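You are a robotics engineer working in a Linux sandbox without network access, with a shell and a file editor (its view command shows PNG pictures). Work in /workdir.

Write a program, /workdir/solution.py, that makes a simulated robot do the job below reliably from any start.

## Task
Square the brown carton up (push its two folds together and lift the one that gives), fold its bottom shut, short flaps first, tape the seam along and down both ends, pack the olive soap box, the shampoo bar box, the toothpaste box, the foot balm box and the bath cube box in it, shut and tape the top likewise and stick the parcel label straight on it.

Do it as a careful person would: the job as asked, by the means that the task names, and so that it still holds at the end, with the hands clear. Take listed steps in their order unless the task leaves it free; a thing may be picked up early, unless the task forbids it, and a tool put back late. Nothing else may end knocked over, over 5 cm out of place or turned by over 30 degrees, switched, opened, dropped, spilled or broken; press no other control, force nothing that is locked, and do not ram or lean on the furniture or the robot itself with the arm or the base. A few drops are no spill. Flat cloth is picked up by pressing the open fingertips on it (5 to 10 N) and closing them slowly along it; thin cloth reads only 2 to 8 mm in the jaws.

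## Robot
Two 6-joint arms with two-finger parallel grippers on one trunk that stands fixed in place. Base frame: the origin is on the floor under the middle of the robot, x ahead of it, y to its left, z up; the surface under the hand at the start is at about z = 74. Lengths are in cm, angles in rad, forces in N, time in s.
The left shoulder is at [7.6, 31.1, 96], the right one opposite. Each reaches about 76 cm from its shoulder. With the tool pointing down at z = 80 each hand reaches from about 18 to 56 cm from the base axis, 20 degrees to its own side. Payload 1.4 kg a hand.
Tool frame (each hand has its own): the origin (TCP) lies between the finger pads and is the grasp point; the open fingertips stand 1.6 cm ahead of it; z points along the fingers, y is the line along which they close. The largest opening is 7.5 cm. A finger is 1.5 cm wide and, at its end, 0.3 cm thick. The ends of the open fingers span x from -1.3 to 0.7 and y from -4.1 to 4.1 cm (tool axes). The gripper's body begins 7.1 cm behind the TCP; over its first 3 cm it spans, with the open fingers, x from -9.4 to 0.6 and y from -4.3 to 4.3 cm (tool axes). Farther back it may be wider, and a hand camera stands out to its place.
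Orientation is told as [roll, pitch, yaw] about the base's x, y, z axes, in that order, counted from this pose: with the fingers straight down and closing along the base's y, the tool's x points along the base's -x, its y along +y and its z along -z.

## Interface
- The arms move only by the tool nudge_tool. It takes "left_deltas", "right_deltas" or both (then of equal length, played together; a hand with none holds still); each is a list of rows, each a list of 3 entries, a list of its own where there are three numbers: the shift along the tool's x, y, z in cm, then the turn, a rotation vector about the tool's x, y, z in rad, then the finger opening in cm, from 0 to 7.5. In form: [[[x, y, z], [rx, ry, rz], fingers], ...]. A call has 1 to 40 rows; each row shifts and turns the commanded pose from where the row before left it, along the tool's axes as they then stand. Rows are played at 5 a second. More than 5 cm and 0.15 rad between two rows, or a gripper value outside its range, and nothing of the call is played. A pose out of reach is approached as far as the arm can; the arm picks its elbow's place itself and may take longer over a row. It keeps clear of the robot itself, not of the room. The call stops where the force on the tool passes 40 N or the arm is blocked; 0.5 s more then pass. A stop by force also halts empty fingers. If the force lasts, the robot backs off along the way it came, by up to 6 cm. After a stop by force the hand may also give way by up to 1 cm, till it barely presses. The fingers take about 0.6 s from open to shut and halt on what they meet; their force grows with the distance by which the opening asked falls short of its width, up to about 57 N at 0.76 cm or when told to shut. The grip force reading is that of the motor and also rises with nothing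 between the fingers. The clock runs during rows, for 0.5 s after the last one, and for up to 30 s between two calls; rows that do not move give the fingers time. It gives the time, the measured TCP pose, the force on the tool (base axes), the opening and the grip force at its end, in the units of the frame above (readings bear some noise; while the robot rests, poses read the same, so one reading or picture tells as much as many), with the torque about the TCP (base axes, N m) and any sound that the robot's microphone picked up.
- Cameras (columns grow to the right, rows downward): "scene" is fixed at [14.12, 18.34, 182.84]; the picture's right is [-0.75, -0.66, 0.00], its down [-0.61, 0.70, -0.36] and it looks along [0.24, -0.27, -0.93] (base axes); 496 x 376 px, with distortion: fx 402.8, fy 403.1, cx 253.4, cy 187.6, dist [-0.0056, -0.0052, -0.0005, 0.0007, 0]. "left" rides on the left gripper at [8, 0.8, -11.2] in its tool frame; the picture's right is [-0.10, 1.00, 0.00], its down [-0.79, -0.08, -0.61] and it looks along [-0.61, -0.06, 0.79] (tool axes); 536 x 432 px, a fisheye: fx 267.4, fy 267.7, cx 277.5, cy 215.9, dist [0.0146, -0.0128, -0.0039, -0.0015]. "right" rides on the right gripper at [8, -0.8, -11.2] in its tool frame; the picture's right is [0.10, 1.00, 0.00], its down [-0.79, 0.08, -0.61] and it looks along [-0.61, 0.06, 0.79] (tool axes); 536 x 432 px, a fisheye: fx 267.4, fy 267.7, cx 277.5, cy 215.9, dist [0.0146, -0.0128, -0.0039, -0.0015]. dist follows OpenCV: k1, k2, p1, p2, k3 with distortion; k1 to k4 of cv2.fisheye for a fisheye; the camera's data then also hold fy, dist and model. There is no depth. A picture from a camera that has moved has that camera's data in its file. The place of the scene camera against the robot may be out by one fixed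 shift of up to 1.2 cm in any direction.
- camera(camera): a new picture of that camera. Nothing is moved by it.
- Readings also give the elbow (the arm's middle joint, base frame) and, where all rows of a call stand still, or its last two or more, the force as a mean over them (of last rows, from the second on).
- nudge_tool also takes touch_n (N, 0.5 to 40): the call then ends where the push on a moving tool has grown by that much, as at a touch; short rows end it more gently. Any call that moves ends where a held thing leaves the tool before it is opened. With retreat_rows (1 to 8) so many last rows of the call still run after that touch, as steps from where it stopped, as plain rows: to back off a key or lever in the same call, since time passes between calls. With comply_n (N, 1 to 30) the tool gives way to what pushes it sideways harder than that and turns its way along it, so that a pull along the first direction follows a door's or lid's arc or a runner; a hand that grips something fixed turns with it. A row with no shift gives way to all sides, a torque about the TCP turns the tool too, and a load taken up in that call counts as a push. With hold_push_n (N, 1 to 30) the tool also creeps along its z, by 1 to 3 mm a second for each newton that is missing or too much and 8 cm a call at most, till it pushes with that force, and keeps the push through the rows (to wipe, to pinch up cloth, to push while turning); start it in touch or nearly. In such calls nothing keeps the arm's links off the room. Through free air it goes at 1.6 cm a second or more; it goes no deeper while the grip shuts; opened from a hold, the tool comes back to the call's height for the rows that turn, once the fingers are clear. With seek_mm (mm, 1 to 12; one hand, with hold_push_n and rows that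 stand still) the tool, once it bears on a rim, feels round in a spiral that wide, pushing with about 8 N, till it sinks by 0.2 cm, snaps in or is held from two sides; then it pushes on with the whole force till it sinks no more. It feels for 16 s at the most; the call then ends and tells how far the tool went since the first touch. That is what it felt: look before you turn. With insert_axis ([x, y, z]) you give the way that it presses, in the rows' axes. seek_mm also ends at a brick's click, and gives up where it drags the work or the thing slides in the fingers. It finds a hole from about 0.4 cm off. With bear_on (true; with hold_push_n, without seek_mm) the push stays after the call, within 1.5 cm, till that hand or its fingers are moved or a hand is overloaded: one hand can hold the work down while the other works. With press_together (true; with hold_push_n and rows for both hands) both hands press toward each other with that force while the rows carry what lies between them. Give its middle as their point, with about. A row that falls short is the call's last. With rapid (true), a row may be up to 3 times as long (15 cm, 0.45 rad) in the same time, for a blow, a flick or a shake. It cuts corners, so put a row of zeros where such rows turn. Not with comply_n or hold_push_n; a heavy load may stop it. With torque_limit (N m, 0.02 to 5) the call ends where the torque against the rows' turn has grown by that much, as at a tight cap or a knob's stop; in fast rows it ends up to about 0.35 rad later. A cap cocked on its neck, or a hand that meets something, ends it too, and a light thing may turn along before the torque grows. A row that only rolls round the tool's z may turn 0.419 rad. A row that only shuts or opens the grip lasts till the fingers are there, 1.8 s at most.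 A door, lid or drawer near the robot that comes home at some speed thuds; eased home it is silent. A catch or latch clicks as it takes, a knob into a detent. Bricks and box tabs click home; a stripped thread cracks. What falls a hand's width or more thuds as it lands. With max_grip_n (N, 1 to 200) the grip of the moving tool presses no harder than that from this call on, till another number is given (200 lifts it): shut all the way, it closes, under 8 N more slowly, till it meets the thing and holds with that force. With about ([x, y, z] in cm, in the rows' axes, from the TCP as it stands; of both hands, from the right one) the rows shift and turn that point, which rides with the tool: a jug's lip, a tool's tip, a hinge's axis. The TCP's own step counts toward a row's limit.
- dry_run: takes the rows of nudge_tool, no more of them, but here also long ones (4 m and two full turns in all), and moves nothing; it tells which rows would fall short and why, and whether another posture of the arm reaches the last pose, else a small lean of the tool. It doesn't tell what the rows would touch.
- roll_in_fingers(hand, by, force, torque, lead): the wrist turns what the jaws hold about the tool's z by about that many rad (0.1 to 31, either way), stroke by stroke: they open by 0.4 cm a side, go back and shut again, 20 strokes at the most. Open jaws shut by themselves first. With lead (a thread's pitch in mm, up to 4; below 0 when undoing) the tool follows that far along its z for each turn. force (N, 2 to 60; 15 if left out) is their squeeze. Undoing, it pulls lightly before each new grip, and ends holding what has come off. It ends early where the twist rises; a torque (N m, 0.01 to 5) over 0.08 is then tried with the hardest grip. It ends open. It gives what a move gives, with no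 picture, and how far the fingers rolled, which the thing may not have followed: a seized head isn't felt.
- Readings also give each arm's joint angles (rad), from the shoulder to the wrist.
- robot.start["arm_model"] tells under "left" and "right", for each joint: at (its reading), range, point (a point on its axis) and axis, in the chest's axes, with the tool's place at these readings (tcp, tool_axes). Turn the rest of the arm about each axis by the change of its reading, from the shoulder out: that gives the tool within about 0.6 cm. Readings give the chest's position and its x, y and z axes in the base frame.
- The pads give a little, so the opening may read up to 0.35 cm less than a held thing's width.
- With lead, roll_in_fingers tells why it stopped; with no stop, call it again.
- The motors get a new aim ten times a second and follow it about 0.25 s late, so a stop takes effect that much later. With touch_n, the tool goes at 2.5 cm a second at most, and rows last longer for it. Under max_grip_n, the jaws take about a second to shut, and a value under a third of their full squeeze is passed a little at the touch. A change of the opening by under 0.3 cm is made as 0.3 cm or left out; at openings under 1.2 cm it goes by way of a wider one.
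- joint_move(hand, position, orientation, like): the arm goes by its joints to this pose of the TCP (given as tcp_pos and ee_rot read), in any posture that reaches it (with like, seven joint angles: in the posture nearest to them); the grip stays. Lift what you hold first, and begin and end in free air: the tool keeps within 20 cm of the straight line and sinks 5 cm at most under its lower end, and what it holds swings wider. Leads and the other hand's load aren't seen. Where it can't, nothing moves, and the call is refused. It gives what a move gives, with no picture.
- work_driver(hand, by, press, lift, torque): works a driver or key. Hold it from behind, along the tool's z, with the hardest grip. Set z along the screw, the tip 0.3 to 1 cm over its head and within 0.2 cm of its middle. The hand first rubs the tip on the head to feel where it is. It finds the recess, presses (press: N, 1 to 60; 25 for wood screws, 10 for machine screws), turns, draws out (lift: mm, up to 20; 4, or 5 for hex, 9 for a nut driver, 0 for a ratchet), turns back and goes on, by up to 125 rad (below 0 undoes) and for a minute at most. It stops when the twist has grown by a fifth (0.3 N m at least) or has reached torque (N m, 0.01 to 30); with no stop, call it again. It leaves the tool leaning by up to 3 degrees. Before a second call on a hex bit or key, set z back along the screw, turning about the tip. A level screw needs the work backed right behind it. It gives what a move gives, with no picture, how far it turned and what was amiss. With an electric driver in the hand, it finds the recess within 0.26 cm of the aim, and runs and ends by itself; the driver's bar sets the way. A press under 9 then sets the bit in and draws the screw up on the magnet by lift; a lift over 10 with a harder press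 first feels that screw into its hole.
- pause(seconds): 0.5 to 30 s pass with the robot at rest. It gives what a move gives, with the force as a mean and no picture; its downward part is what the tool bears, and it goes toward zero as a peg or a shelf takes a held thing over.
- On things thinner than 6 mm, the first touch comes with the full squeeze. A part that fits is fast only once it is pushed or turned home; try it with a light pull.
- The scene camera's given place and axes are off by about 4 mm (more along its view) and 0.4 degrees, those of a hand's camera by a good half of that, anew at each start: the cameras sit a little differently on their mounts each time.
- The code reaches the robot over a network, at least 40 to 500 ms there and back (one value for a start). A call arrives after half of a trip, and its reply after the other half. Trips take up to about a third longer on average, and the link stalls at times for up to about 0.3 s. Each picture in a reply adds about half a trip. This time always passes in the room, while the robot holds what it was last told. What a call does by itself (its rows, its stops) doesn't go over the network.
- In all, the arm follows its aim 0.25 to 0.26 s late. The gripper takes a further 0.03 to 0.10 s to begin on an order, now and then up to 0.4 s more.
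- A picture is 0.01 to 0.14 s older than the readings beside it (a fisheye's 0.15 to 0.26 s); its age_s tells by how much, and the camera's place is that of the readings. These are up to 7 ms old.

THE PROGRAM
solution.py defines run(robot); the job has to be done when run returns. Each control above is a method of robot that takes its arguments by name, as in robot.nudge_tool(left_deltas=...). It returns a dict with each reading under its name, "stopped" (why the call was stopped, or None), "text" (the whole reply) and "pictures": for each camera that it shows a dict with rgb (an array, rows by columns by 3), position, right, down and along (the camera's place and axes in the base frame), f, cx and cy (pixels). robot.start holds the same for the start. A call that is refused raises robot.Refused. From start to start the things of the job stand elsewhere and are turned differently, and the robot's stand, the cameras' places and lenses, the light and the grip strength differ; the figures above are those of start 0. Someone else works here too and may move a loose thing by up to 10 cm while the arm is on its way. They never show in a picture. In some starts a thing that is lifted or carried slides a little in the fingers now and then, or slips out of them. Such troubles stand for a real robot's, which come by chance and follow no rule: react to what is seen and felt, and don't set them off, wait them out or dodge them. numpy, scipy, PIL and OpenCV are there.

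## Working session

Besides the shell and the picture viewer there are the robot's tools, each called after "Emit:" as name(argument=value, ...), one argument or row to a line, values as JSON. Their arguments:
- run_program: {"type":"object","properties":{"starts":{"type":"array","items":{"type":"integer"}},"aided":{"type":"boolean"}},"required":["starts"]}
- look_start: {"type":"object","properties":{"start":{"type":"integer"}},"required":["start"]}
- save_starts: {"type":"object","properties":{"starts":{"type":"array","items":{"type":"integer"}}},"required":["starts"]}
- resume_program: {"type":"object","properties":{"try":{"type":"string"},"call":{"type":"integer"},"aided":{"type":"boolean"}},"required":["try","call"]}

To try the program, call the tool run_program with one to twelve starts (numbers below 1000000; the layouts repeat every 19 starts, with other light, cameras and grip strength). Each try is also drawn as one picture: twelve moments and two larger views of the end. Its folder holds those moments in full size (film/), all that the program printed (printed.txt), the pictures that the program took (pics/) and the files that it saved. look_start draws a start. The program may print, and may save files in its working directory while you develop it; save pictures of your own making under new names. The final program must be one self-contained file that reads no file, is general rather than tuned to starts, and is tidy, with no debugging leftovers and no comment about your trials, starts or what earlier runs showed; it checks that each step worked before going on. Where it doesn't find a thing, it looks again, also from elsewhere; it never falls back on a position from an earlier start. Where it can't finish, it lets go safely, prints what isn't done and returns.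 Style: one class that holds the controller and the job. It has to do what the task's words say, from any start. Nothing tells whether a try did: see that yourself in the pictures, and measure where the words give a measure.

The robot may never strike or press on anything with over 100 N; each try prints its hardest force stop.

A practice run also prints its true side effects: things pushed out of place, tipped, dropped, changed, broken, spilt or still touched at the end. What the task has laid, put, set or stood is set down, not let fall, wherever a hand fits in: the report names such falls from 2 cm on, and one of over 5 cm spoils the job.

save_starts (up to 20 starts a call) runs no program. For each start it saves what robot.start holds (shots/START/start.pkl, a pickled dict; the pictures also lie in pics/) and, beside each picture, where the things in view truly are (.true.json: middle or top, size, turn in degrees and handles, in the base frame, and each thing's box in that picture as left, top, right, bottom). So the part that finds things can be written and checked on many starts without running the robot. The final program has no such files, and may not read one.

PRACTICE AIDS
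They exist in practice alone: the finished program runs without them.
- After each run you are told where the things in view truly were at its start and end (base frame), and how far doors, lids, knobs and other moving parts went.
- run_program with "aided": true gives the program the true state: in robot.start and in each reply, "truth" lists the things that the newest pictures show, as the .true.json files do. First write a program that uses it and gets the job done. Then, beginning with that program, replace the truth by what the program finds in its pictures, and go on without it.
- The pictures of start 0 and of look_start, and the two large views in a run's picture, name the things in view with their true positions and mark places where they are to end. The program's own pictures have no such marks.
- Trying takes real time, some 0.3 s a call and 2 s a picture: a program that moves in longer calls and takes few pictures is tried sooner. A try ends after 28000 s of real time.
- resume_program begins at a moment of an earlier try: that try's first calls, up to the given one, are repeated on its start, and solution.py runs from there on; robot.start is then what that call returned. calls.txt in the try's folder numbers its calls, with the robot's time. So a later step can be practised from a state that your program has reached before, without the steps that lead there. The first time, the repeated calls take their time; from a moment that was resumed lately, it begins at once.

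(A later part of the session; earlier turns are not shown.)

```bash
cd /workdir; cat src/y_job.py src/z_run.py; cat w/dry2.py w/dry3.py w/par.sh
```

```text
    # ---------------------------------------------------------------- the job

    def withdraw(self):
        """Sets down what the hands carry, lets go of all else and takes the hands away."""
        def back_off(hand, *shifts):
            for by in shifts:
                with contextlib.suppress(Trouble):
                    return self.move(**{hand: self.shifted(hand, by)}, step=1.5)

        for hand in SIDE:
            if self.carrying[hand] and self.carrying[hand][0] == "carton":
                self.carrying[hand] = None
                back_off(hand, -3.0 * UP)
            if self.carrying[hand] and self.carrying[hand][0] != "label" and self.opening(hand) < 1.2:
                self.held[hand] = self.carrying[hand] = None
        for hand in sorted(SIDE, key=lambda hand: not self.carrying[hand]):
            self.take_up(hand, reset=False)
            if self.carrying[hand]:
                back_off(hand, 10 * UP, 6 * UP, 3 * UP)
            elif not self.is_parked(hand):
                self.fingers(hand, min(self.opening(hand) + 2.5, 7.5) if self.opening(hand) > 0.1 else 0.0)
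                back_off(hand, 2 * UP - 4 * self.aim[hand].R[:, 2], 5 * UP, 4 * UP + 3 * AHEAD)
        self.park(*(hand for hand in SIDE if not self.carrying[hand]))
        for hand in SIDE:
            if self.carrying[hand] and self.carrying[hand][0] == "gun":
                self.lay_gun(self.poses["gun"])
            elif self.carrying[hand] and self.carrying[hand][0] in BOXES:
                self.park(hand)
                view = self.look("scene")
                for name in set(BOXES) - {*self.packed, self.carrying[hand][0]}:
                    self.find(name, view)
                self.put_aside(hand, self.carrying[hand][0])
        self.park()

    def look_over(self):
        """Finds the carton and the loose things anew."""
        if self.table is None:
            return
        if self.carton.shear < 10:
            self.locate("flat")
            view = self.look("scene")
        else:
            standing = self.carton.R[2, 2] > 0.5 and (max(self.carton.flaps) > 0 or self.packed)
            view = self.see_carton(*part_shut(self.carton) if standing else tumbled(self.carton))
        for name in ("gun", *BOXES):
            if name not in self.packed and not (name in self.blocks and self.refine(name, view, self.poses[name])):
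                self.locate(name, view)

    def make_room(self):
        """Takes the gun and the boxes out of the carton's way."""
        self.ready_gun()
        self.clear_site(wait=True)
        self.place_flat()
        self.clear_site()

    def open_carton(self):
        """Squares the carton up and stands it on the site with its bottom flaps on top."""
        for _ in range(8):
            tube, (place, yaw) = self.carton, self.site("fold")
            if tube.R[2, 2] > 0.5:
                if abs(tube.shear - 90) < 4:
                    return
                self.shear_square(place, yaw)
            elif tube.shear > 22:
                self.stand_up(place, yaw + 12)
            else:
                if self.tries:
                    self.make_room()
                self.place_flat()
                self.square_up()
            self.see_carton(tube)
        raise Trouble("the carton does not stay square")

    def bring_to(self, name):
        for _ in range(4):
            if self.is_at(name):
                return
            tube = self.carton
            self.swing_round(*self.site(name))
            self.see_carton(tube)

    def fold_shut(self):
        """Folds the flaps at the upper end, the short ones first."""
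        self.let_flaps_up()
        if max(self.carton.flaps[1::2]) < 20:
            self.bring_to("fold")
            most = min(152 + 4 * self.tries, 160)
            self.shut_short_flaps(left=most, right=108 if self.carton.shut else most)
            self.see_carton()
            self.bring_to("tape")
        self.shut_long_flaps()
        self.see_carton(*part_shut(self.carton))
        self.creased = True

    def tape_shut(self):
        """Tapes the seam at the upper end."""
        if not self.creased:
            if min(self.carton.flaps) > 80 and self.taped():
                return
            self.fold_shut()
        self.locate("gun")
        self.ready_gun()
        self.take_gun()
        self.tape()
        self.park("left")
        self.lay_gun(self.poses["gun"])
        if not self.taped():
            self.let_flaps_up()
            raise Trouble("the tape does not lie along the seam and down both ends")

    def turn_over(self):
        """Stands the carton on its taped bottom."""
        if not self.carton.shut:
            self.note(self.carton._replace(R=self.carton.R * [1, -1, -1], shear=90.0, shut=True, flaps=(0, 0, 0, 0)))
        for _ in range(5):
            if self.carton.R[2, 2] > 0.5:
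                return
            if self.carton.R[2, 2] < -0.5:
                self.tip_over()
            else:
                self.stand_up(*self.site("pack"))
            self.see_carton(*tumbled(self.carton))
        raise Trouble("the carton does not come to stand on its bottom")

    def pack_box(self, name):
        """Packs a box, and sees that it lies in the carton."""
        self.clear_site()
        self.bring_to("pack")
        before, mishap = self.contents(), None
        try:
            try:
                self.pack(name)
            except NoWay:
                self.fetch(name)
                self.pack(name)
        except Trouble as trouble:
            mishap = trouble
            self.withdraw()
        changed = ndimage.binary_opening(np.linalg.norm(self.contents() - before, axis=-1) > 0.2, iterations=2)
        print("   changed", changed.sum() / 4)  #dbg
        if changed.sum() < 30 and (mishap or self.find(name, self.look("scene"))):
            raise mishap or Trouble(f"the {name} is not in the carton")
        self.packed.append(name)
        self.dbg_packed()  #dbg

    def stick_label(self):
        """Sticks the label on, and sees that it lies straight."""
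        if self.carrying["right"] or not self.label_shows():
            if not self.carrying["right"]:
                self.take_label()
            self.lay_label()
            if not self.label_shows():
                raise Trouble("the label is not on the carton")
        self.press_label()
        self.see_carton()
        if not self.label_shows():
            raise Trouble("the label does not stay on the carton")
        askew = abs(wrapped(self.poses["label"][2] - bearing(self.carton.R[:, 0]), 180))
        if askew > 8:
            print(f"The label has stuck {askew:.0f} degrees askew.")

    def attempt(self, step):
        """Does a step. After a trouble it lets go, looks again and takes the step up anew. Tells whether it is done."""
        for self.tries in range(5):
            try:
                if self.tries:
                    self.withdraw()
                    self.look_over()
                step()
                return True
            except (Trouble, self.robot.Refused) as trouble:
                self.dbg_trouble(trouble)  #dbg
                print(f"Trouble: {trouble}.")
        return False

    def steps(self):
        return [("find the things", self.survey), ("make room", self.make_room),
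                ("square the carton up", self.open_carton), ("fold the bottom shut", self.fold_shut),
                ("tape the bottom", self.tape_shut), ("turn the carton over", self.turn_over),
                *((f"pack the {name}", functools.partial(self.pack_box, name)) for name in PLACES),
                ("fold the top shut", self.fold_shut), ("tape the top", self.tape_shut),
                ("put the tape gun back", self.return_gun), ("stick the label on", self.stick_label)]

    def run(self):
        """Does the steps in their order; where one cannot be done, it leaves things safe and says what is left."""
        steps = self.steps()
        for k, (_, step) in enumerate(steps):
            if not self.attempt(step):
                self.attempt(self.withdraw)
                if self.gun_home is not None and step != self.return_gun:
                    self.attempt(self.return_gun)
                print("Not done: " + "; ".join(what for what, _ in steps[k:]) + ".")
                return
        print("The carton is packed, taped and labelled.")


def run(robot):
    CartonPacker(robot).run()
"""planning check with a perfect robot and no pictures: dry2.py layouts 'stage,stage' [-v]"""
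from vis import *
from s12 import truth
import time
V='-v' in sys.argv
import off; _print=off._print
if not V: off.print=lambda *a: None
class Perfect:
    Refused=RuntimeError
    def __init__(s,N): s.start=pickle.load(open(f'/workdir/shots/{N}/start.pkl','rb')); s.t=0
    def reply(s):
        c=s.c; d=dict(c.last,stopped=None,text="heard: rip snap",truth=None,time_s=s.t)
        for h in SIDE:
            p,R=chain(AS_READ[h],c.joints(h))[2:]; d[h+"_tcp_pos"]=p; d[h+"_ee_rot"]=Rotation.from_matrix(R@TOOL_DOWN.T).as_euler("xyz"); d[h+"_finger_gap"]=c.aim[h].gap or (c.w if h==c.wh and c.w else 0.2)
        return d
    def nudge_tool(s,**k): s.t+=0.8+0.2*len(k.get("left_deltas") or k.get("right_deltas")); return s.reply()
    def pause(s,seconds): s.t+=seconds; return s.reply()
class Dry(Dev):
    w,wh=0,None
    def look(s,cam): return s.view
    def refine(s,name,*a,**k): return s.find(name)
    def find(s,name,*a,**k):
        if name not in s.blocks and name!="flat": s.set_pose(name,s.poses[name])
        return True
    def see_carton(s,*a,**k): s.park(); return s.view
    def approach(s,**k): s.travel(**k)
    def contents(s): s.park(); s.k=getattr(s,'k',0)+1; return np.full((30,40,3),s.k)
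    def label_shows(s): s.park(); return 'label' in s.poses
    def lay_label(s): super().lay_label(); s.set_pose('label',[*(s.seam()[0]+3.5*s.carton.R[:,1])[:2],bearing(s.carton.R[:,0])])
    def take_label(s): s.w=0; super().take_label()
    def let_go(s,*a): s.w=0; super().let_go(*a)
    def taped(s): s.dbg_inspect(); return True
    def aim_roller(s): pass
    def dbg_trouble(s,e): raise e
    def dbg_pictures(s): pass
    def pack_all(s):
        for n in PLACES: s.pack_box(n)
    def dbg_label(s,w): pass
    def dbg_packed(s): pass
    def dbg_inspect(s): s.acts.append("see"+"".join(h[0] for h in SIDE if any(s.look_at(h, s.seam()[0] + 12 * SIDE[h]*s.seam()[1] - 4 * UP, far, face=SIDE[h]*s.seam()[1]) for far in (24,20,28)) and not s.park(h)))
    def warn(s,t):
        k=t.split(" ",2)[2]
        if k not in s.__dict__.setdefault("warned",[]) and not ("box" in k and "put_aside" in k) and not ("feeder" in k and "fetch_label" in k): s.warned.append(k); s.acts.append("["+t[0]+t[t.index(" "):].split("<")[0]+"]")
    def pick(s,hand,name,grip): s.wh=hand; s.w=s.box_grip(s.blocks[name][0],*grip)[1]; s.acts.append(hand[0]+":"+name[:4]); super().pick(hand,name,grip)
    def take_gun(s,*a): s.wh,s.w="right",2.2; super().take_gun(*a)
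    def lay_gun(s,pose,*a): s.acts.append("gun"+F(s.poses["gun"],0)+F(pose,0)); super().lay_gun(pose,*a); s.w=0
    def slide_flat(s,place,yaw): s.acts.append("flat"+F(place,0)); super().slide_flat(place,yaw)
    def push_round(s,name):
        b=s.blocks[name][0]; p0=s.poses[name]; super().push_round(name); h=[h for h in SIDE if h in s.moved][0]
        P=[a.p+a.R@TIP for a in s.moved[h]]; turn=2*wrapped(bearing(P[3]-P[2])-bearing(P[2]-P[1]))
        c=P[3]+turned(UP,turn)@(b.centre-P[1]); s.set_pose(name,[*c[:2],p0[2]+turn]); s.acts.append(f"push{h[0]}{name[:4]}{turn:.0f}")
    def move(s,**k):
        if k.get("step")==1.2: s.moved=k
        return super().move(**k)
    def roll(s,*steps,**k):
        a,z=super().roll(*steps,**k)
        return (a,z-3) if len(steps)==1 and len(steps[0])==5 and steps[0][4]==7 and a>12.5 else (a,z)
LEAF={0:(78,-10,-2),1:(64.7,-5.7,-4),2:(76,6.4,0),3:(67.7,.6,-1),4:(75,-1,2),5:(75.6,-3.7,1),6:(73.8,0,-1),7:(65.3,2.4,-2),8:(64.6,-3.5,-1),9:(69.7,1,1),10:(80,-7.7,0),11:(66.7,9,5),12:(65,0,-6),13:(73.6,1,-4),14:(63,-5,2),15:(54.5,-39,-45),16:(79.7,10,1.5),17:(76,-3,0),18:(61,-13,-1)}
GUNS={0:(50,-56,-4),1:(36,-44,22),2:(47,-39,10),3:(36,-48.5,22),4:(49,-54,16),5:(48,-47,16),9:(47,-49,12),11:(43,-39,17),12:(36,-44,12),15:(3.9,-55.5,-54),17:(47.6,-48.2,0)}
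def world(N):
    r=Perfect(N); c=Dry(Counting(r,0)); r.c=c; c.acts=[]; T=truth(N); c.robot.truth=list(T.values())
    p=r.start['pictures']['scene']; c.view=v=developed(p,balls_at({}))
    for name in ("feeder","gun","flat",*BOXES):
        t=c.true_of(name)
        if name=="gun" and N in GUNS: t=GUNS[N]
        if name=="flat" and t is None: t={11:(36,0,-90),16:(51,0,-79)}[N]
        if t is None: t={"gun":(LEAF[N][0]-28,-47,10),"feeder":(28,-57,-50) if N==15 else (60,-38,0)}.get(name,(36,40,0)); _print("   (no truth for",name,")")
        c.set_pose(name,t)
    c.robot.truth=None
    c.set_pose("leaflet",LEAF[N]); c.calibrate=lambda h,names:None; c.survey()
    c.table=np.float32([(np.array([*LEAF[N][:2],0])+turned(UP,LEAF[N][2])@[x,y,0])[:2] for x,y in ((-50,-75),(25,-75),(25,60),(-50,60))])[:,None]
    return c
ALL="make_room();open_carton();fold_shut();tape_shut();turn_over();pack_all();fold_shut();tape_shut();return_gun();stick_label()"
if __name__=="__main__":
  for N in eval(sys.argv[1]):
    t0=time.time(); c=world(N)
    try:
        for st in (ALL if sys.argv[2]=="all" else sys.argv[2]).split(";"): eval("c."+st)
        res="ok"
    except Trouble as e: res="TROUBLE "+st+" "+str(e)+" | "+" < ".join(f.name for f in traceback.extract_tb(e.__traceback__)[::-1][:4])
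    _print(N,res,*c.acts,f"t={c.last['time_s']:.0f} calls={c.robot.n} cpu={time.time()-t0:.0f}",flush=True)
"""dry3.py 077_223:p2,077_226:p2 'stage;stage' [-v] : plans from a real state"""
from dry2 import *
from off import _print
def state(a):
    run,name=a.split(':'); run=run.replace('_','_start'); N=int(run.split('start')[1])%19
    n,name,st,last=pickle.load(open(f'/workdir/runs/{run}/state_{name}.pkl','rb'))
    r=Perfect(N); c=Dry.__new__(Dry); c.robot=Counting(r,n); c.robot.truth=None; r.c=c; c.last=last; c.__dict__.update(sizes=dict(BOXES), creased=True, roller_offset=0.0, parked=dict.fromkeys(SIDE, PARKED)); c.__dict__.update(revive(st)); c.acts=[]
    c.view=developed(r.start['pictures']['scene'],balls_at({})); return c
if __name__=="__main__":
  for a in sys.argv[1].split(','):
    t0=time.time(); c=state(a)
    try:
        for st in sys.argv[2].split(";"): eval("c."+st)
        res="ok"
    except Trouble as e: res="TROUBLE "+st+" "+str(e)+" | "+" < ".join(f.name for f in traceback.extract_tb(e.__traceback__)[::-1][:4])
    _print(a,res,*c.acts,f"cpu={time.time()-t0:.0f}",flush=True)
#!/bin/bash
# par.sh 'stages' : dry run on all layouts
cd /workdir/w; export OMP_NUM_THREADS=1 OPENBLAS_NUM_THREADS=1
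timeout 570 python3 dry2.py "${2:-list(range(19))}[::2]" "$1" > /tmp/a.txt 2>&1 &
timeout 570 python3 dry2.py "${2:-list(range(19))}[1::2]" "$1" > /tmp/b.txt 2>&1; wait
cat /tmp/a.txt /tmp/b.txt | cut -c1-260 | tail -50
```

```bash
cd /workdir; cat src/d_see.py
```

```text
    # ---------------------------------------------------------------- seeing

    def look(self, camera):
        """A new picture, with the camera where it is known to be."""
        picture = self.robot.camera(camera=camera)["pictures"][camera]
        balls = []
        for hand in SIDE:
            tool = self.tool_balls(hand, self.opening(hand))
            centres, radii = arm_balls(self.arms[hand], self.read_joints(hand),
                                       tool[tool[:, 0] < 1] if hand == camera else tool)
            balls.append(np.column_stack([centres, radii + (0.25 if hand == camera else 1.5)]))
        view = developed(picture, np.vstack(balls))
        if camera == "scene":
            return view
        (read_p, read_R), (p, R) = chain(AS_READ[camera], self.read_joints(camera))[2:], self.pose(camera)
        return view._replace(position=p + R @ ((view.position - read_p) @ read_R + self.arms[camera].eye),
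                             R=R @ read_R.T @ view.R)

    def screens(self, *but):
        """What may hide a thing or be taken for it."""
        but += CARTON if "flat" in but or "label" in but else ()
        names = ("feeder", "leaflet", "gun", "toothpaste box", "walls", "short flaps", "long flaps")
        return [PLATE] + [block for name in names if name not in but for block in self.blocks.get(name, ())]

    def set_pose(self, name, pose):
        self.poses[name] = np.array(pose, float)
        if name == "flat":
            u = heading(pose[2])
            self.note(on_table(Tube(np.array([*pose[:2], 0.0]), np.column_stack([u, UP, np.cross(u, UP)]), 2.0, False,
                                    (0, 0, 0, 0))))
        else:
            self.blocks[name] = moved(bulk_of(name, self.sizes.get(name)), *pose)

    def refine(self, name, view, pose, wide=1.0, size=None, turn=5.0):
        """Fits a thing's edges to a picture, from this pose on. Tells whether they lie on edges there."""
        size = size or self.sizes.get(name)
        parts = [("white", [SHEET])] if name == "leaflet" else looks_of(name, size)
        colours, blocks = zip(*((colour, block) for colour, blocks in parts for block in blocks))
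        screens = self.screens(name)
        values, rise = [*pose, 0.0], 0.6 if view.lens[3] else 0.01
        for spread in ((0.5 * wide, 0.5 * wide, turn, rise), (0.25 * wide, 0.25 * wide, 0.6 * turn, rise / 2)):
            fit = fit_edges(lambda v: (view, moved(blocks, *v)), colours, values, spread, screens, rounds=3)
            values, pose, support = fit.values, fit.values[:3], fit.support
        self.dbg_found(name, view, F(values[3]), support, pose)  #dbg
        shown = min(in_sight(view, outline(moved(blocks, *pose)), [PLATE]).mean() for _, blocks in parts)
        if support < {"leaflet": 0.4, "feeder": 0.5}.get(name, 0.65) or shown < 0.25:
            return False
        if name in self.poses and name not in ("gun", "feeder"):
            period = 90 if size and size[0] < size[1] + 0.5 else 180
            pose[2] = self.poses[name][2] + wrapped(pose[2] - self.poses[name][2], period)
        self.sizes[name] = size
        self.set_pose(name, pose)
        return True

    def find(self, name, view, near=None, reach=16):
        """Looks for a thing on the table in a picture, all over or near a place. Tells whether it is there."""
        screens, found = self.screens(name), []
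        yaws = {"gun": range(-120, 240 if self.tries else 91, 10), "feeder": range(-90, 91, 10), "leaflet": range(-70, 71, 5),
                "flat": range(-175, 0, 5)}.get(name, range(0, 180, 10))
        askew = {"leaflet": 22, "feeder": 75}.get(name, 180)
        middle, reach = ((45, -10), 64) if near is None else (near, reach)
        for k, size in enumerate(stances(name)[:3 if self.tries else 1]):
            parts = looks_of(name, size)
            score, *pose = search(view, parts, np.array(middle, float), reach, yaws, screens, askew)
            if np.hypot(*np.subtract(pose[:2], middle)) > 2:
                score, *pose = search(view, parts, np.array(pose[:2]), 5, yaws, screens, askew)
            if name in self.poses:
                unturned = search(view, parts, np.array(pose[:2]), 5, [self.poses[name][2]], screens, askew)
                score, *pose = unturned if unturned[0] > score - 0.04 else (score, *pose)
            found.append((score - 0.04 * (k > 0), pose, size))
        self.score = max(found)[0]; self.scores = [f[0] for f in found]  #dbg
        least = {"leaflet": 0.15, "gun": 0.55}.get(name, 0.42 if name in BOXES and not view.lens[3] else 0.28)
        return any(score > least and self.refine(name, view, pose, 4.0 if name == "leaflet" else 1.0, size)
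                   for score, pose, size in sorted(found, reverse=True))

    def confirm(self, name, camera, turn=5.0):
        """Takes a last look at a thing before the hand goes for it."""
        before, view = self.poses[name], self.look(camera)
        doubtful = self.tries and name in BOXES
        if not (doubtful and self.find(name, view, before[:2], 12) or self.refine(name, view, before, 1.6, None, turn)
                or self.find(name, view, before[:2], 12)):
            raise Trouble(f"the {name} is not where it was")
        if np.linalg.norm((self.poses[name] - before) * [1, 1, 0.1]) > 4:
            raise Trouble(f"the {name} has been moved")

    def locate(self, name, view=None):
        """Finds a thing with the scene camera, or else with the hands' cameras."""
        if view is None:
            self.park()
            view = self.look("scene")
        if name in self.poses and self.find(name, view, self.poses[name][:2], 12) or self.find(name, view):
            return
        spots = [(38, -55), (55, -48), (20, -55), (60, -30), (42, -10), (24, 5), (62, 0), (28, 28), (55, 25), (42, 45)]
        likely = self.poses.get(name, (42, 25) if name in BOXES else (44, -48))[:2]
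        for spot in sorted([likely, *spots], key=lambda spot: np.hypot(*np.subtract(spot, likely))):
            hand = "left" if spot[1] > 0 else "right"
            if self.look_at(hand, np.array([*spot, TABLE]), 34) and self.find(name, self.look(hand), spot, 22):
                return
        raise Trouble(f"the {name} is not to be seen")

    def look_at(self, hand, target, far, like=(180, 10, 0), face=UP):
        """Brings a hand's camera to look at a point on a face of something, in a posture like the given one.
        Tells whether there is a way to."""
        sight = heading(25 if face[2] else 39) @ [[0, 0, 1], [-1, 0, 0], [0, 0, 0]]

        def axes(*posture):
            return tilted(*posture, unit((target - SHOULDERS[hand]) * [1, 1, 0]))

        def plan(_, *posture):
            return [fingertip(target - far * axes(*posture) @ sight, axes(*posture), 7.5, None, CAMERA)]

        options = choices(graded(range(0, 360, 30), like[0], 100), graded(range(-30, 61, 15), like[1], 60),
                          graded(range(-50, 51, 25), like[2], 80))
        options = [(cost, posture) for cost, posture in options if -axes(*posture) @ sight @ face > 0.3 + 0.2 * face[2]]
        found = self.ranked(hand, plan, options, need=2.0, enough=4.0)
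        if found:
            self.travel(**{hand: found[0][2][0]}, rest=2)
        return bool(found)

    def choose_parking(self):
        """Chooses for each arm the posture at rest in which it hides least of the table from the scene camera."""
        view = self.look("scene")
        grid = np.array([(x, y, TABLE + 5) for x in range(20, 75, 5) for y in range(-60, 46, 5)])

        def worth(hand, q):
            centres, radii = arm_balls(self.arms[hand], q, hand_balls(7.5))
            return in_sight(view._replace(balls=np.column_stack([centres, radii + 2.5])), grid).sum() + 3 * q[0]

        for hand in SIDE:
            postures = [np.array([swing, *PARKED[1:]]) for swing in (PARKED[0], -1.6, -1.95, -2.3)]
            self.parked[hand] = max(postures, key=functools.partial(worth, hand))

    def survey(self):
        """Finds all things, and how the arms and the scene camera are out."""
        self.choose_parking()
        self.park()
        view = self.look("scene")
        names = ("leaflet", "feeder", "gun", "flat", *BOXES)
        missing = [name for name in names if not self.find(name, view)]
        if "flat" in missing:
            self.locate("flat", view)
        for hand in SIDE:
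            self.calibrate(hand, [name for name in names if name not in missing and name != "leaflet"])
            self.park(hand)
        view = self.look("scene")
        for name in names[1:]:
            self.locate(name, view)
        beyond = self.poses["gun"][:2] + 22 * unit(self.poses["gun"][:2] - self.poses["flat"][:2])
        self.table = table_outline(view, [pose[:2] for pose in (*self.poses.values(), beyond)],
                                   self.poses.get("leaflet", [None])[-1])
        grid = np.array([(x, y, TABLE + 1.5) for x in range(22, 63, 3) for y in range(-5, 56, 3)])
        self.spots = grid[in_sight(view, grid, [PLATE])]

    def calibrate(self, hand, names):
        """Looks at the things in several postures, and works out how the arm differs from its readings."""
        parts = [(colour, block) for name in names if name != "flat" for colour, blocks in looks_of(name)
                 for block in moved(blocks, *self.poses[name])] + [("card", block) for block in panels(self.carton)]
        colours, blocks = zip(*parts)
        side, sightings, errors = SIDE[hand], [], np.zeros(12)

        def arm_with(values):
            """The arm for errors that are counted in their usual sizes. Its tool is near to where it is read."""
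            offsets = np.radians([0, 0.4, 0.6, 0, 0, 0] + values[:6] * [0.8, 0.6, 0.6, 3.5, 1.7, 1.7])
            astray = chain(AS_READ[hand], WORKING + offsets)[2] - chain(AS_READ[hand], WORKING)[2]
            return Arm(side, SHOULDERS[hand] - astray + values[6:9] * [0.9, 1.0, 0.3], offsets, 0.25 * values[9:])

        def misses(values):
            arm, (q, seen_p, seen_R, weights) = arm_with(values), map(np.array, zip(*sightings))
            p, R = chain(arm, q)[2:]
            off = np.hstack([p + R @ arm.eye - seen_p, np.degrees(rotvec(R @ np.swapaxes(seen_R, 1, 2)))])
            off = np.einsum("nij,nj->ni", weights, off)
            return np.append(values, off / (1 + dot(off, off)[:, None] / 16) ** 0.4)

        middle = np.array([*self.carton.centre[:2], TABLE]) + [0, 6 * side, 0]
        for *like, x, y, far in SIGHTINGS:
            if not self.look_at(hand, middle + [x, side * y, 0], far, like):
                continue
            view, (p, R) = self.look(hand), self.pose(hand)
            p = p + R @ self.arms[hand].eye

            def model(values):
                twist, tcp = cv2.Rodrigues(np.radians(values[3:]))[0], p + values[:3]
                balls = np.column_stack([tcp + (view.balls[:, :3] - p) @ twist.T, view.balls[:, 3]])
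                return view._replace(position=tcp + twist @ (view.position - p), R=twist @ view.R, balls=balls), blocks

            fit = fit_edges(model, colours, np.zeros(6), [1.0] * 3 + [3.5] * 3, [PLATE], folds=0.3, rounds=7)
            print("   calibrate", hand, F(fit.values), F(fit.support, 2), fit.count)  #dbg
            if fit.support > 0.6 and fit.count > 80:
                spread = fit.covariance + np.diag([0.12] * 3 + [0.25] * 3) ** 2
                sightings.append((self.read_joints(hand), p + fit.values[:3],
                                  cv2.Rodrigues(np.radians(fit.values[3:]))[0] @ R, np.linalg.inv(np.linalg.cholesky(spread))))
                errors, q = least_squares(misses, errors).x, self.joints(hand)
                self.arms[hand] = arm_with(errors)
                self.aim[hand] = Aim(*chain(self.arms[hand], q)[2:], self.aim[hand].gap, np.zeros(3), TIP)
        if len(sightings) < 4:
            raise Trouble(f"the {hand} hand's camera does not show the things as they are expected")
        print("   offsets", F(errors), "misses", F(np.linalg.norm(misses(errors)[12:].reshape(-1, 6), axis=1)))  #dbg

    def carton_evidence(self):
        """A new picture of the scene camera, what may hide the carton in it, and where it shows the carton."""
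        view, screens = self.look("scene"), self.screens(*CARTON, "toothpaste box")
        boxes = [block for name in BOXES for block in self.blocks.get(name, ())]
        return view, screens, card_evidence(view, screens + boxes)

    def approach(self, **aims):
        """Takes hands to the carton, and makes sure that it is still there."""
        self.travel(**aims)
        view, _, evidence = self.carton_evidence()
        here, (best, tube) = match_carton(view, evidence, self.carton, 1.5)[0], match_carton(view, evidence, self.carton, 12)
        print("      still", F([best / max(here, 1), np.linalg.norm(tube.centre - self.carton.centre)], 2))  #dbg
        if best > 1.15 * here and np.linalg.norm(tube.centre - self.carton.centre) > 3:
            raise Trouble("the carton has been moved")

    def see_carton(self, *others):
        """Finds the carton about where it is taken to be or farther off, as it is taken to be or in another shape.
        Its flaps show too poorly from above to be judged by the picture. Gives the picture."""
        self.park()
        view, screens, evidence = self.carton_evidence()
        found, expected = [], self.carton
        for turns, reach, doubt in ((range(-12, 13, 4), 6, 0.0), (range(-90, 90, 6), 25, 0.03)):
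            for shape in (expected, *others):
                tube, support = self.fit_carton(view, evidence, screens, shape, turns, reach)
                agreement = self.carton_agrees(view, evidence, tube)
                odd = max(shape.flaps) < 30 and not self.top_agrees(view, tube)
                unlikely = 0.02 * (shape is not expected) + 0.12 * (shape.R[:2, 2] @ expected.R[:2, 2] < -0.5)
                found.append((agreement + 0.25 * support - doubt - unlikely - 0.2 * odd, agreement, support, tube))
            score, agreement, support, tube = max(found, key=lambda f: f[0])
            if agreement > 0.88 and support > 0.6 and score > 1.02:
                break
        self.dbg_carton(view, expected, tube, support, agreement, [f[0] for f in found])  #dbg
        if agreement < 0.8:
            raise Trouble("the carton is not in a shape that can be made out")
        self.note(on_table(tube._replace(flaps=expected.flaps)))
        return view

    @staticmethod
    def carton_agrees(view, evidence, tube):
        """The share of the carton's picture, as seen or as modelled, in which the two agree."""
        mask = shadow_of(view, panels(tube)) > 0
        regions = ndimage.label(ndimage.binary_opening(evidence > 0.1))[0]
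        seen = np.isin(regions, regions[mask]) & (regions > 0)
        hull = cv2.fillConvexPoly(np.uint8(mask), cv2.convexHull(np.int32(project(view, corners(panels(tube))))), 1)
        seen &= mask | (hull == 0)
        mask &= evidence != 0
        return (mask & seen).sum() / max((mask | seen).sum(), 1)

    @staticmethod
    def top_agrees(view, tube):
        """Whether the carton's top shows what it should: a plain wall, the taped bottom or the way in."""
        blocks, upright = panels(tube), round(tube.R[2, 2])
        middle = tube.centre if upright else max(blocks[:4], key=lambda wall: wall.centre[2]).centre
        along, aside = np.meshgrid(np.arange(-8, 8.1), np.arange(-4, 4.1))
        pixels = project(view, [*middle[:2], corners(blocks)[:, 2].max()] + along[..., None] * tube.R[:, 0]
                         + aside[..., None] * np.cross(UP, tube.R[:, 0]))
        tan, light = sampled(view.tint @ unit(TINTS["tape"]), pixels), sampled(view.light, pixels)
        tape, card = (tan > 0.62) & (light > -0.7), (tan > 0.2) & (light > -0.38)
        print('      top', upright, F([np.mean(tape | card), tape.mean()], 2))  #dbg
        shown = 1 if np.mean(tape | card) < 0.7 else -1 if tape.mean() > 0.15 else 0
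        return shown == upright

    @staticmethod
    def fit_carton(view, evidence, screens, shape, turns, reach):
        """The best fit of the carton, turned by any of these angles and shifted by up to `reach`, and its support."""
        def changed(tube, x=0.0, y=0.0, turn=0.0, shear=0.0, *bends):
            return on_table(tube._replace(centre=tube.centre + [x, y, 0], R=turned(UP, turn) @ tube.R, shear=tube.shear + shear,
                                          flaps=tuple(np.add(tube.flaps, bends or 0))))

        loose = not shape.shut and max(shape.flaps) < 60
        shears = [s for s in range(-24, 25, 8) if 0 < shape.shear + s < 140] if loose else [0]
        _, tube = max((match_carton(view, evidence, changed(shape, 0, 0, turn, shear), reach)
                       for turn in turns for shear in shears), key=lambda found: found[0])
        for scale in (1.0, 0.5):
            spread = scale * np.array([0.6, 0.6, 3.0, 5.0 if loose else 2.5 - 2.4 * tube.shut, *[12.0] * 4])
            fit = fit_edges(lambda v: (view, panels(changed(tube, *v))), ["card"] * 12, np.zeros(8), spread, screens, rounds=3)
            tube = changed(tube, *fit.values)
        return tube, fit.support
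```

```bash
cd /workdir; cat src/e_job.py
```

```text
    # ---------------------------------------------------------------- squaring and turning the carton

    @staticmethod
    def site(name):
        return np.array(SITES[name][:2]), SITES[name][2]

    def is_at(self, name, cm=2.5, degrees=7):
        place, yaw = self.site(name)
        return (np.linalg.norm(self.carton.centre[:2] - place) < cm
                and abs(wrapped(bearing(self.carton.R[:, 0]) - yaw, 180)) < degrees)

    def note(self, tube):
        """Takes the carton to be there and in that shape."""
        self.carton, parts = tube, panels(tube)
        spread = (corners(parts) - tube.centre) @ tube.R
        low, high = spread.min(0), spread.max(0)
        self.blocks.update({"carton": [Block(tube.centre + tube.R @ (low + high) / 2, tube.R, (high - low) / 2)],
                            "walls": parts[:8], "short flaps": parts[8::2], "long flaps": parts[9::2]})

    def square_up(self):
        """Pushes the two folds together, lifts the right one and bends the walls up."""
        flat = self.carton
        u = flat.R[:, 0]
        v = np.cross(UP, u)
        fold = {hand: np.array([*(flat.centre - 19.5 * side * u)[:2], TABLE]) for hand, side in SIDE.items()}

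        def prop(out, z=0.0, push=None, lean=30):
            return fingertip(fold["left"] - out * u + z * UP, leaning(u, lean, -v), 0.0, push)

        def lifter(out, z, push=None, lean=18):
            return fingertip(fold["right"] + out * u + z * UP, leaning(-u, lean, -v), 0.0, push)

        def arc(angle, press, drive=3.0, radius=16.1):
            spoke = turned(v, -angle) @ u
            return lifter(radius * spoke @ u - 16.1, 0.3 + radius * spoke[2], drive * np.cross(spoke, v) - press * spoke)

        def bend(*steps):
            aims = [arc(*step) for step in steps]
            self.move(left=[prop(0, 0, max(-aim.push @ u, 2) * u - 1.5 * UP, np.interp(step[0], [55, 85], [30, 39]))
                            for step, aim in zip(steps, aims)], right=aims, step=1.5)

        def span():
            return np.linalg.norm(self.point("left") - self.point("right"))

        if min(self.rate("left", [prop(2.3)], ("table", *CARTON))[1], self.rate("right", [lifter(2.3, 0)], ("table", *CARTON))[1]) < 0:
            raise NoWay("there is no room for the hands at the carton's folds")
        self.approach(left=prop(2.5, 4), right=lifter(2.5, 4))
        for height, lean, force in ((0.72 - 0.1 * self.tries, 18, 24), (0.3, -12, 27), (0.85, 18, 27), (0.55, 18, 30), (0.0, -12, 30)):
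            self.move(left=[prop(2.3, 0.5), prop(2.3, 0, -2 * UP)],
                      right=[lifter(2.3, 0.5, None, lean), lifter(2.3, 0, -2 * UP, lean)], step=1.5)
            self.dbg_tips("floor", fold, u)  #dbg
            z = min(self.point("right")[2] - TABLE, 0.6) + height
            asked = z + 0.5
            for _ in range(3 if height else 0):
                self.move(right=lifter(2.3, asked, None, lean))
                error = self.point("right")[2] - TABLE - z
                if abs(error) < 0.08:
                    break
                asked -= error
            self.move(left=[prop(0, 0, -1.5 * UP), prop(0, 0, 6 * u - 1.5 * UP)],
                      right=[lifter(0, z, None, lean), lifter(0, z, -6 * u, lean)], step=0.8)
            apart = span()
            self.dbg_tips("met", fold, u)  #dbg
            if apart < 37.8:
                raise Trouble("a fingertip has missed the carton's fold")
            for hand in SIDE:
                fold[hand] += (self.point(hand) - fold[hand]) @ u * u
            self.move(left=[prop(0, 0, f * u - 1.5 * UP) for f in (12, force)],
                      right=[lifter(-0.2, z + h, -f * unit(39 * u + h * UP), lean) for f, h in ((12, 2), (force, 3.5))],
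                      step=1.5, rest=2)
            self.dbg_tips("pop", fold, u)  #dbg
            bend((25, 16, 1.5), (40, 10, 2.5))
            print("   span", F([apart, span()]))  #dbg
            if span() < apart - 5:
                raise Trouble("a fingertip has slipped off the carton's fold")
            if span() < apart - 1.2:
                break
            self.move(left=[prop(0, 0, 8 * u), prop(0, 0, 4 * u), prop(2, 1)],
                      right=[lifter(-0.3, 4, -8 * u), lifter(0, 0.6, -4 * u), lifter(2, 1.5)], step=1.5)
        else:
            raise Trouble("the carton does not open")
        bend((55, 8), (70, 8), (82, 8), (94, 8))
        self.wait(5)
        self.dbg("up")  #dbg
        bend((80, 4, 1.5), (65, 2, 0.5), (50, 0, 0), (40, 0, 0, 17.5))
        self.move(left=[prop(2, 0.5), prop(2.5, 4)], right=self.shifted("right", 4 * u + 3 * UP))
        centre = (fold["left"] + fold["right"]) / 2 + WIDE * (np.cos(np.radians(44)) - 1) * u
        self.note(on_table(flat._replace(centre=centre, shear=44.0)))

    def stand_up(self, place, yaw):
        """Takes the lying carton by the upper flap that is next to be shut, and stands it with that flap on top."""
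        start, sag, ways = self.carton, 7.0, {}
        upper = 1 if start.R[2, 1] > 0 else 3
        axis = start.R[:, 2]
        hinge = np.cross(axis, UP)
        pivot = np.array([*start.centre[:2], TABLE]) + ((corners(panels(start)) - start.centre) @ axis).min() * axis

        def carried(tilt, t=0.0, lift=0.0, swing=0.0, goal=place):
            raised = pivot + turned(hinge, tilt) @ (start.centre - pivot)
            R = turned(UP, t * swing) @ turned(hinge, tilt + (90 - tilt) * t) @ start.R
            return on_table(start._replace(centre=(1 - t) * raised + t * np.array([*goal, 0.0]), R=R), lift)

        def way(bend, swing, goal):
            stages = [(carried(share * (bend - sag)), share * sag) for share in (0, 0, 0.33, 0.67, 1)]
            stages += [(carried(bend - sag, t, lift, swing, goal), bent) for t, lift, bent in
                       ((0, 2.5, sag), *((t, 3.2, sag) for t in (0.2, 0.4, 0.6, 0.8)), (1, 2.2, sag), (1, 0, 2))]
            return [(side_of(tube, upper)[0], flap_of(tube, upper, -bent).R) for tube, bent in stages]

        def body_clears(along, sweep, bend, side):
            flap = flap_of(start, upper)
            R = flap.R @ turned(AHEAD, sweep) @ frame(-UP, [0, side, 0])
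            return all(body_gap(Aim(flap.centre + flap.R @ [0, along, 1.4], turned(hinge, angle) @ R, 3.0), panels(start)[8:]) > 0.2
                       for angle in (0, bend))

        def plan(hand, grip, swing, goal):
            along, sweep, bend, side = grip
            if (bend, swing, goal) not in ways:
                ways[bend, swing, goal] = way(bend, swing, goal)
            stages = ways[bend, swing, goal]
            gaps = [7.5, *(0.8 + 4.3 * np.sin(np.radians(share * bend)) for share in (1, 0.9, 0.55, 0.2)), *[0.0] * 7]
            aims = [Aim(crease + R @ [0, along, 5.3 + 0.1 * min(k, 4)],
                        stages[max(k, 4)][1] @ turned(AHEAD, sweep) @ frame(-UP, [0, side, 0]), gap)
                    for k, ((crease, R), gap) in enumerate(zip(stages, gaps))]
            return [aims[0]._replace(p=aims[0].p - 6 * aims[0].R[:, 2]), *aims, Aim(aims[-1].p + 4.5 * UP, aims[-1].R, 4.0)]

        swing = wrapped(yaw - bearing(start.R[:, 0]), 180)
        middle = (start.centre - side_of(start, upper)[0]) @ flap_of(start, upper).R[:, 1]
        goals = [(np.hypot(x, y) / 20, tuple(np.add(place, (x, y)))) for x, y in ((0, 0), (-3, 3), (-3, -3))
                 if not x or self.table_margin([np.add(place, (x, y))]) > 10]
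        grips = [(cost, grip) for cost, grip in
                 choices(graded((-7, -3.5, 0, 3.5, 7), middle, 8), graded(range(-60, 61, 15), 0, 120),
                         graded((10, 20, 30, 40, 50), 10, 20), graded((1, -1))) if body_clears(*grip)]
        options = choices(grips, graded((swing, swing / 2, swing - np.copysign(180, swing)), swing, 100), goals)
        hand, option = self.choose(SIDE, plan, options, "stand the carton up", ignore=CARTON)
        aims = plan(hand, *option)
        self.approach(**{hand: aims[0]})
        self.move(**{hand: aims[1]}, step=2.0)
        self.move(**{hand: aims[2]}, rest=1, max_grip_n=200)
        self.move(**{hand: aims[3:6]}, step=1.5)
        self.fingers(hand, 0.0, max_grip_n=40)
        self.dbg("gripped", hand)  #dbg
        if self.opening(hand) < 0.12:
            if start.shut and self.tries:
                self.note(start._replace(centre=start.centre + FLAP * axis, R=turned(start.R[:, 0], 180) @ start.R))
            raise Trouble("the carton's flap is not in the fingers")
        self.carrying[hand] = "carton", None
        self.move(**{hand: aims[6:-2]}, step=2.5, turn=0.09)
        self.dbg("turned", hand)  #dbg
        self.carrying[hand] = None
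        self.move(**{hand: aims[-2]}, step=0.8)
        self.dbg("down", hand)  #dbg
        self.fingers(hand, 4.0)
        self.move(**{hand: aims[-1]}, step=2.0)
        self.note(carried(0, 1, 0, *option[-2:]))

    def ends(self, tube, first=0):
        """Which of two facing sides of the carton each hand is to work on."""
        leftmost = max((first, first + 2), key=lambda k: side_of(tube, k)[0][1])
        return {"left": leftmost, "right": (leftmost + 2) % 4}

    def lead_by_flaps(self, short, *legs, alone=False):
        """Takes the standing carton through stages by two facing flaps, or by one alone, and rests between the legs."""
        start, stages = self.carton, [tube for leg in legs for tube in leg]
        sides = self.ends(stages[len(stages) // 2 - 1], 0 if short else 1)

        def grasp(grip, tube, gap, back=0.0):
            k, side, sweep, offset, bend = grip
            crease, (out, along, up) = side_of(tube, k)[0], flap_of(tube, k, -bend).R.T
            R = turned(along, 1.4 * back * (bend > 0)) @ turned(out, sweep) @ frame(-up, side * along)
            return Aim(crease + offset * along + 5.8 * up - bend * 0.1 * (gap > 0) * out + back * UP, R, gap)

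        def plan(_, *grip):
            return [grasp(grip, start, 4.5, 4.8), grasp(grip, start, 4.5), *(grasp(grip, tube, 0.0) for tube in stages),
                    grasp(grip, stages[-1], 3.2), grasp(grip, stages[-1], 3.2, 4.8)]

        def grips(*ks):
            holds = choices(graded(ks), graded((1, -1)), graded(range(-70, 71, 10), 0, 60),
                            graded((0,) if short else (-7, -3.5, 0, 3.5, 7), 0, 30))
            holds = [(cost, hold) for cost, hold in holds if body_gap(grasp((*hold, 0), start, 4.5), panels(start)) > -0.4]
            return [(cost, (*hold, bend)) for cost, (hold, bend) in choices(holds, graded(range(0, 21, 5), 0, 20))]

        what = "take the carton by its flaps"
        if alone:
            chosen = dict([self.choose(SIDE, plan, grips(*sides.values()), what, ignore=CARTON)])
        else:
            chosen = self.choose_pair(plan, {hand: grips(sides[hand]) for hand in SIDE}, what, CARTON)
        aims = {hand: iter(plan(hand, *grip)) for hand, grip in chosen.items()}

        def following(count):
            return {hand: list(itertools.islice(aims[hand], count)) for hand in aims}

        self.approach(**following(1))
        self.move(**following(1), step=2.0)
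        self.move(**{hand: self.aim[hand]._replace(gap=0.0) for hand in aims}, rest=4, max_grip_n=45)
        self.dbg("gripped", *aims)  #dbg
        if min(self.opening(hand) for hand in aims) < 0.12:
            raise Trouble("the carton's flaps are not in the fingers")
        for leg in legs:
            if not self.move(**following(len(leg)), step=2.0, turn=0.08):
                raise Trouble("the carton does not follow the hands")
            self.dbg("led", *aims)  #dbg
            if leg is not legs[-1]:
                self.wait(10)
        self.move(**following(1), rest=2)
        self.move(**following(1), step=2.0)
        self.note(stages[-1])

    def on_the_way(self, place, yaw, t, shear):
        """The standing carton, so far on its way to a place."""
        start = self.carton
        return start._replace(centre=(1 - t) * start.centre + t * np.array([*place, start.centre[2]]), shear=shear,
                              R=turned(UP, t * wrapped(yaw - bearing(start.R[:, 0]), 180)) @ start.R)

    def shear_square(self, place, yaw):
        """Bends the standing carton past square, so that it stays square, and sets it there."""
        shear = self.carton.shear
        most = 138 if shear < 90 else 65
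        past = [self.on_the_way(place, yaw - 0.35 * (angle - 90), 1, angle) for angle in np.linspace(90, most, 3)]
        try:
            self.lead_by_flaps(True, [self.on_the_way(place, yaw, 0.5, (shear + 90) / 2), *past], past[1::-1])
        except NoWay:
            self.swing_round(place, yaw)

    def swing_round(self, place, yaw):
        """Takes the standing carton to a place, or halfway where the arms reach no farther; if need be with one hand."""
        for alone, share in itertools.product((False, True), (1.0, 0.5)):
            with contextlib.suppress(NoWay):
                stages = [self.on_the_way(place, yaw, share * t, self.carton.shear) for t in (0.25, 0.5, 0.75, 1)]
                return self.lead_by_flaps(False, stages, alone=alone)
        raise NoWay("there is no way to take the carton by its flaps")

    def tip_over(self):
        """Lays the standing carton on its side: the left hand pushes, the right one stops its foot and lets it down."""
        _, d, n = self.seam()
        start = self.carton
        shift = next((far for far in range(4, 11) if self.table_margin([(start.centre + (far - 21) * n)[:2]]) > 5.5), 11)
        half, height = WIDE + CARD, 2 * HINGE[1] + FLAP + CARD / 2
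        foot = np.array([*start.centre[:2], TABLE]) + (shift - half) * n

        def tipped(angle):
            turn = turned(d, -angle)
            return start._replace(centre=foot + turn @ (start.centre + shift * n - foot), R=turn @ start.R)

        def stop(hand, spin, lean, sweep):
            R = tilted(spin, lean, sweep, n)
            return [fingertip(foot + along * n + z * UP, R, 0.0)
                    for along, z in ((-shift - 3.5, 4.0), (-shift - 2, 1.6), (-0.3, 1.6), (-4, 3.0))]

        def tip(hand, option, angle, off=0.0):
            spot = ((2 * half + 0.3 + off) * n + (height - 2.0) * UP if hand == "left" else
                    (2 * half - 4.5) * n + (height + 1.8 + off) * UP)
            return fingertip(foot + turned(d, -angle) @ spot, tilted(*option, -SIDE[hand] * n), 0.0)

        def plan(hand, *option):
            return [tip(hand, option, angle, 1.5) for angle in
                    ((0, 20, 35, 50, 50, 50) if hand == "left" else (20, 20, 35, 50, 70, 90))]

        options = choices(graded(range(0, 360, 30)), graded(range(20, 71, 10), 50, 80), graded(range(-45, 46, 15), 0, 90))
        self.blocks["walls"] = [panels(tipped(17))[k] for k in range(12)]
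        stopping = stop("right", *self.choose(["right"], lambda *o: stop(*o)[2:], options, "stop the carton's foot",
                                              ignore=("carton", "short flaps", "long flaps"), need=-0.5, enough=0.5)[1])
        self.note(start)
        chosen = self.choose_pair(plan, options, "tip the carton", CARTON, count=20)

        def both(*angles):
            return {hand: [tip(hand, chosen[hand], angle) for angle in angles] for hand in SIDE}

        self.approach(left=tip("left", chosen["left"], 0, 3.0), right=stopping[0])
        self.move(right=stopping[1:3], step=1.2)
        self.dbg("slid", "right")  #dbg
        self.move(left=both(0, 7, 14, 19)["left"], step=1.0)
        self.dbg("tilted", *SIDE)  #dbg
        self.note(tipped(19))
        self.move(right=stopping[3], step=2.0)
        self.travel(right=tip("right", chosen["right"], 19, 2.0), ignore=("carton",))
        self.move(**both(*range(22, 51, 7)), step=1.2)
        self.dbg("over", *SIDE)  #dbg
        self.move(right=both(58, 66, 74, 82, 90)["right"], step=1.2)
        self.dbg("down", *SIDE)  #dbg
        self.note(on_table(tipped(90)))
        self.move(left=self.shifted("left", 4 * UP + 2 * n), right=self.shifted("right", 3 * UP - 1.5 * n))
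```

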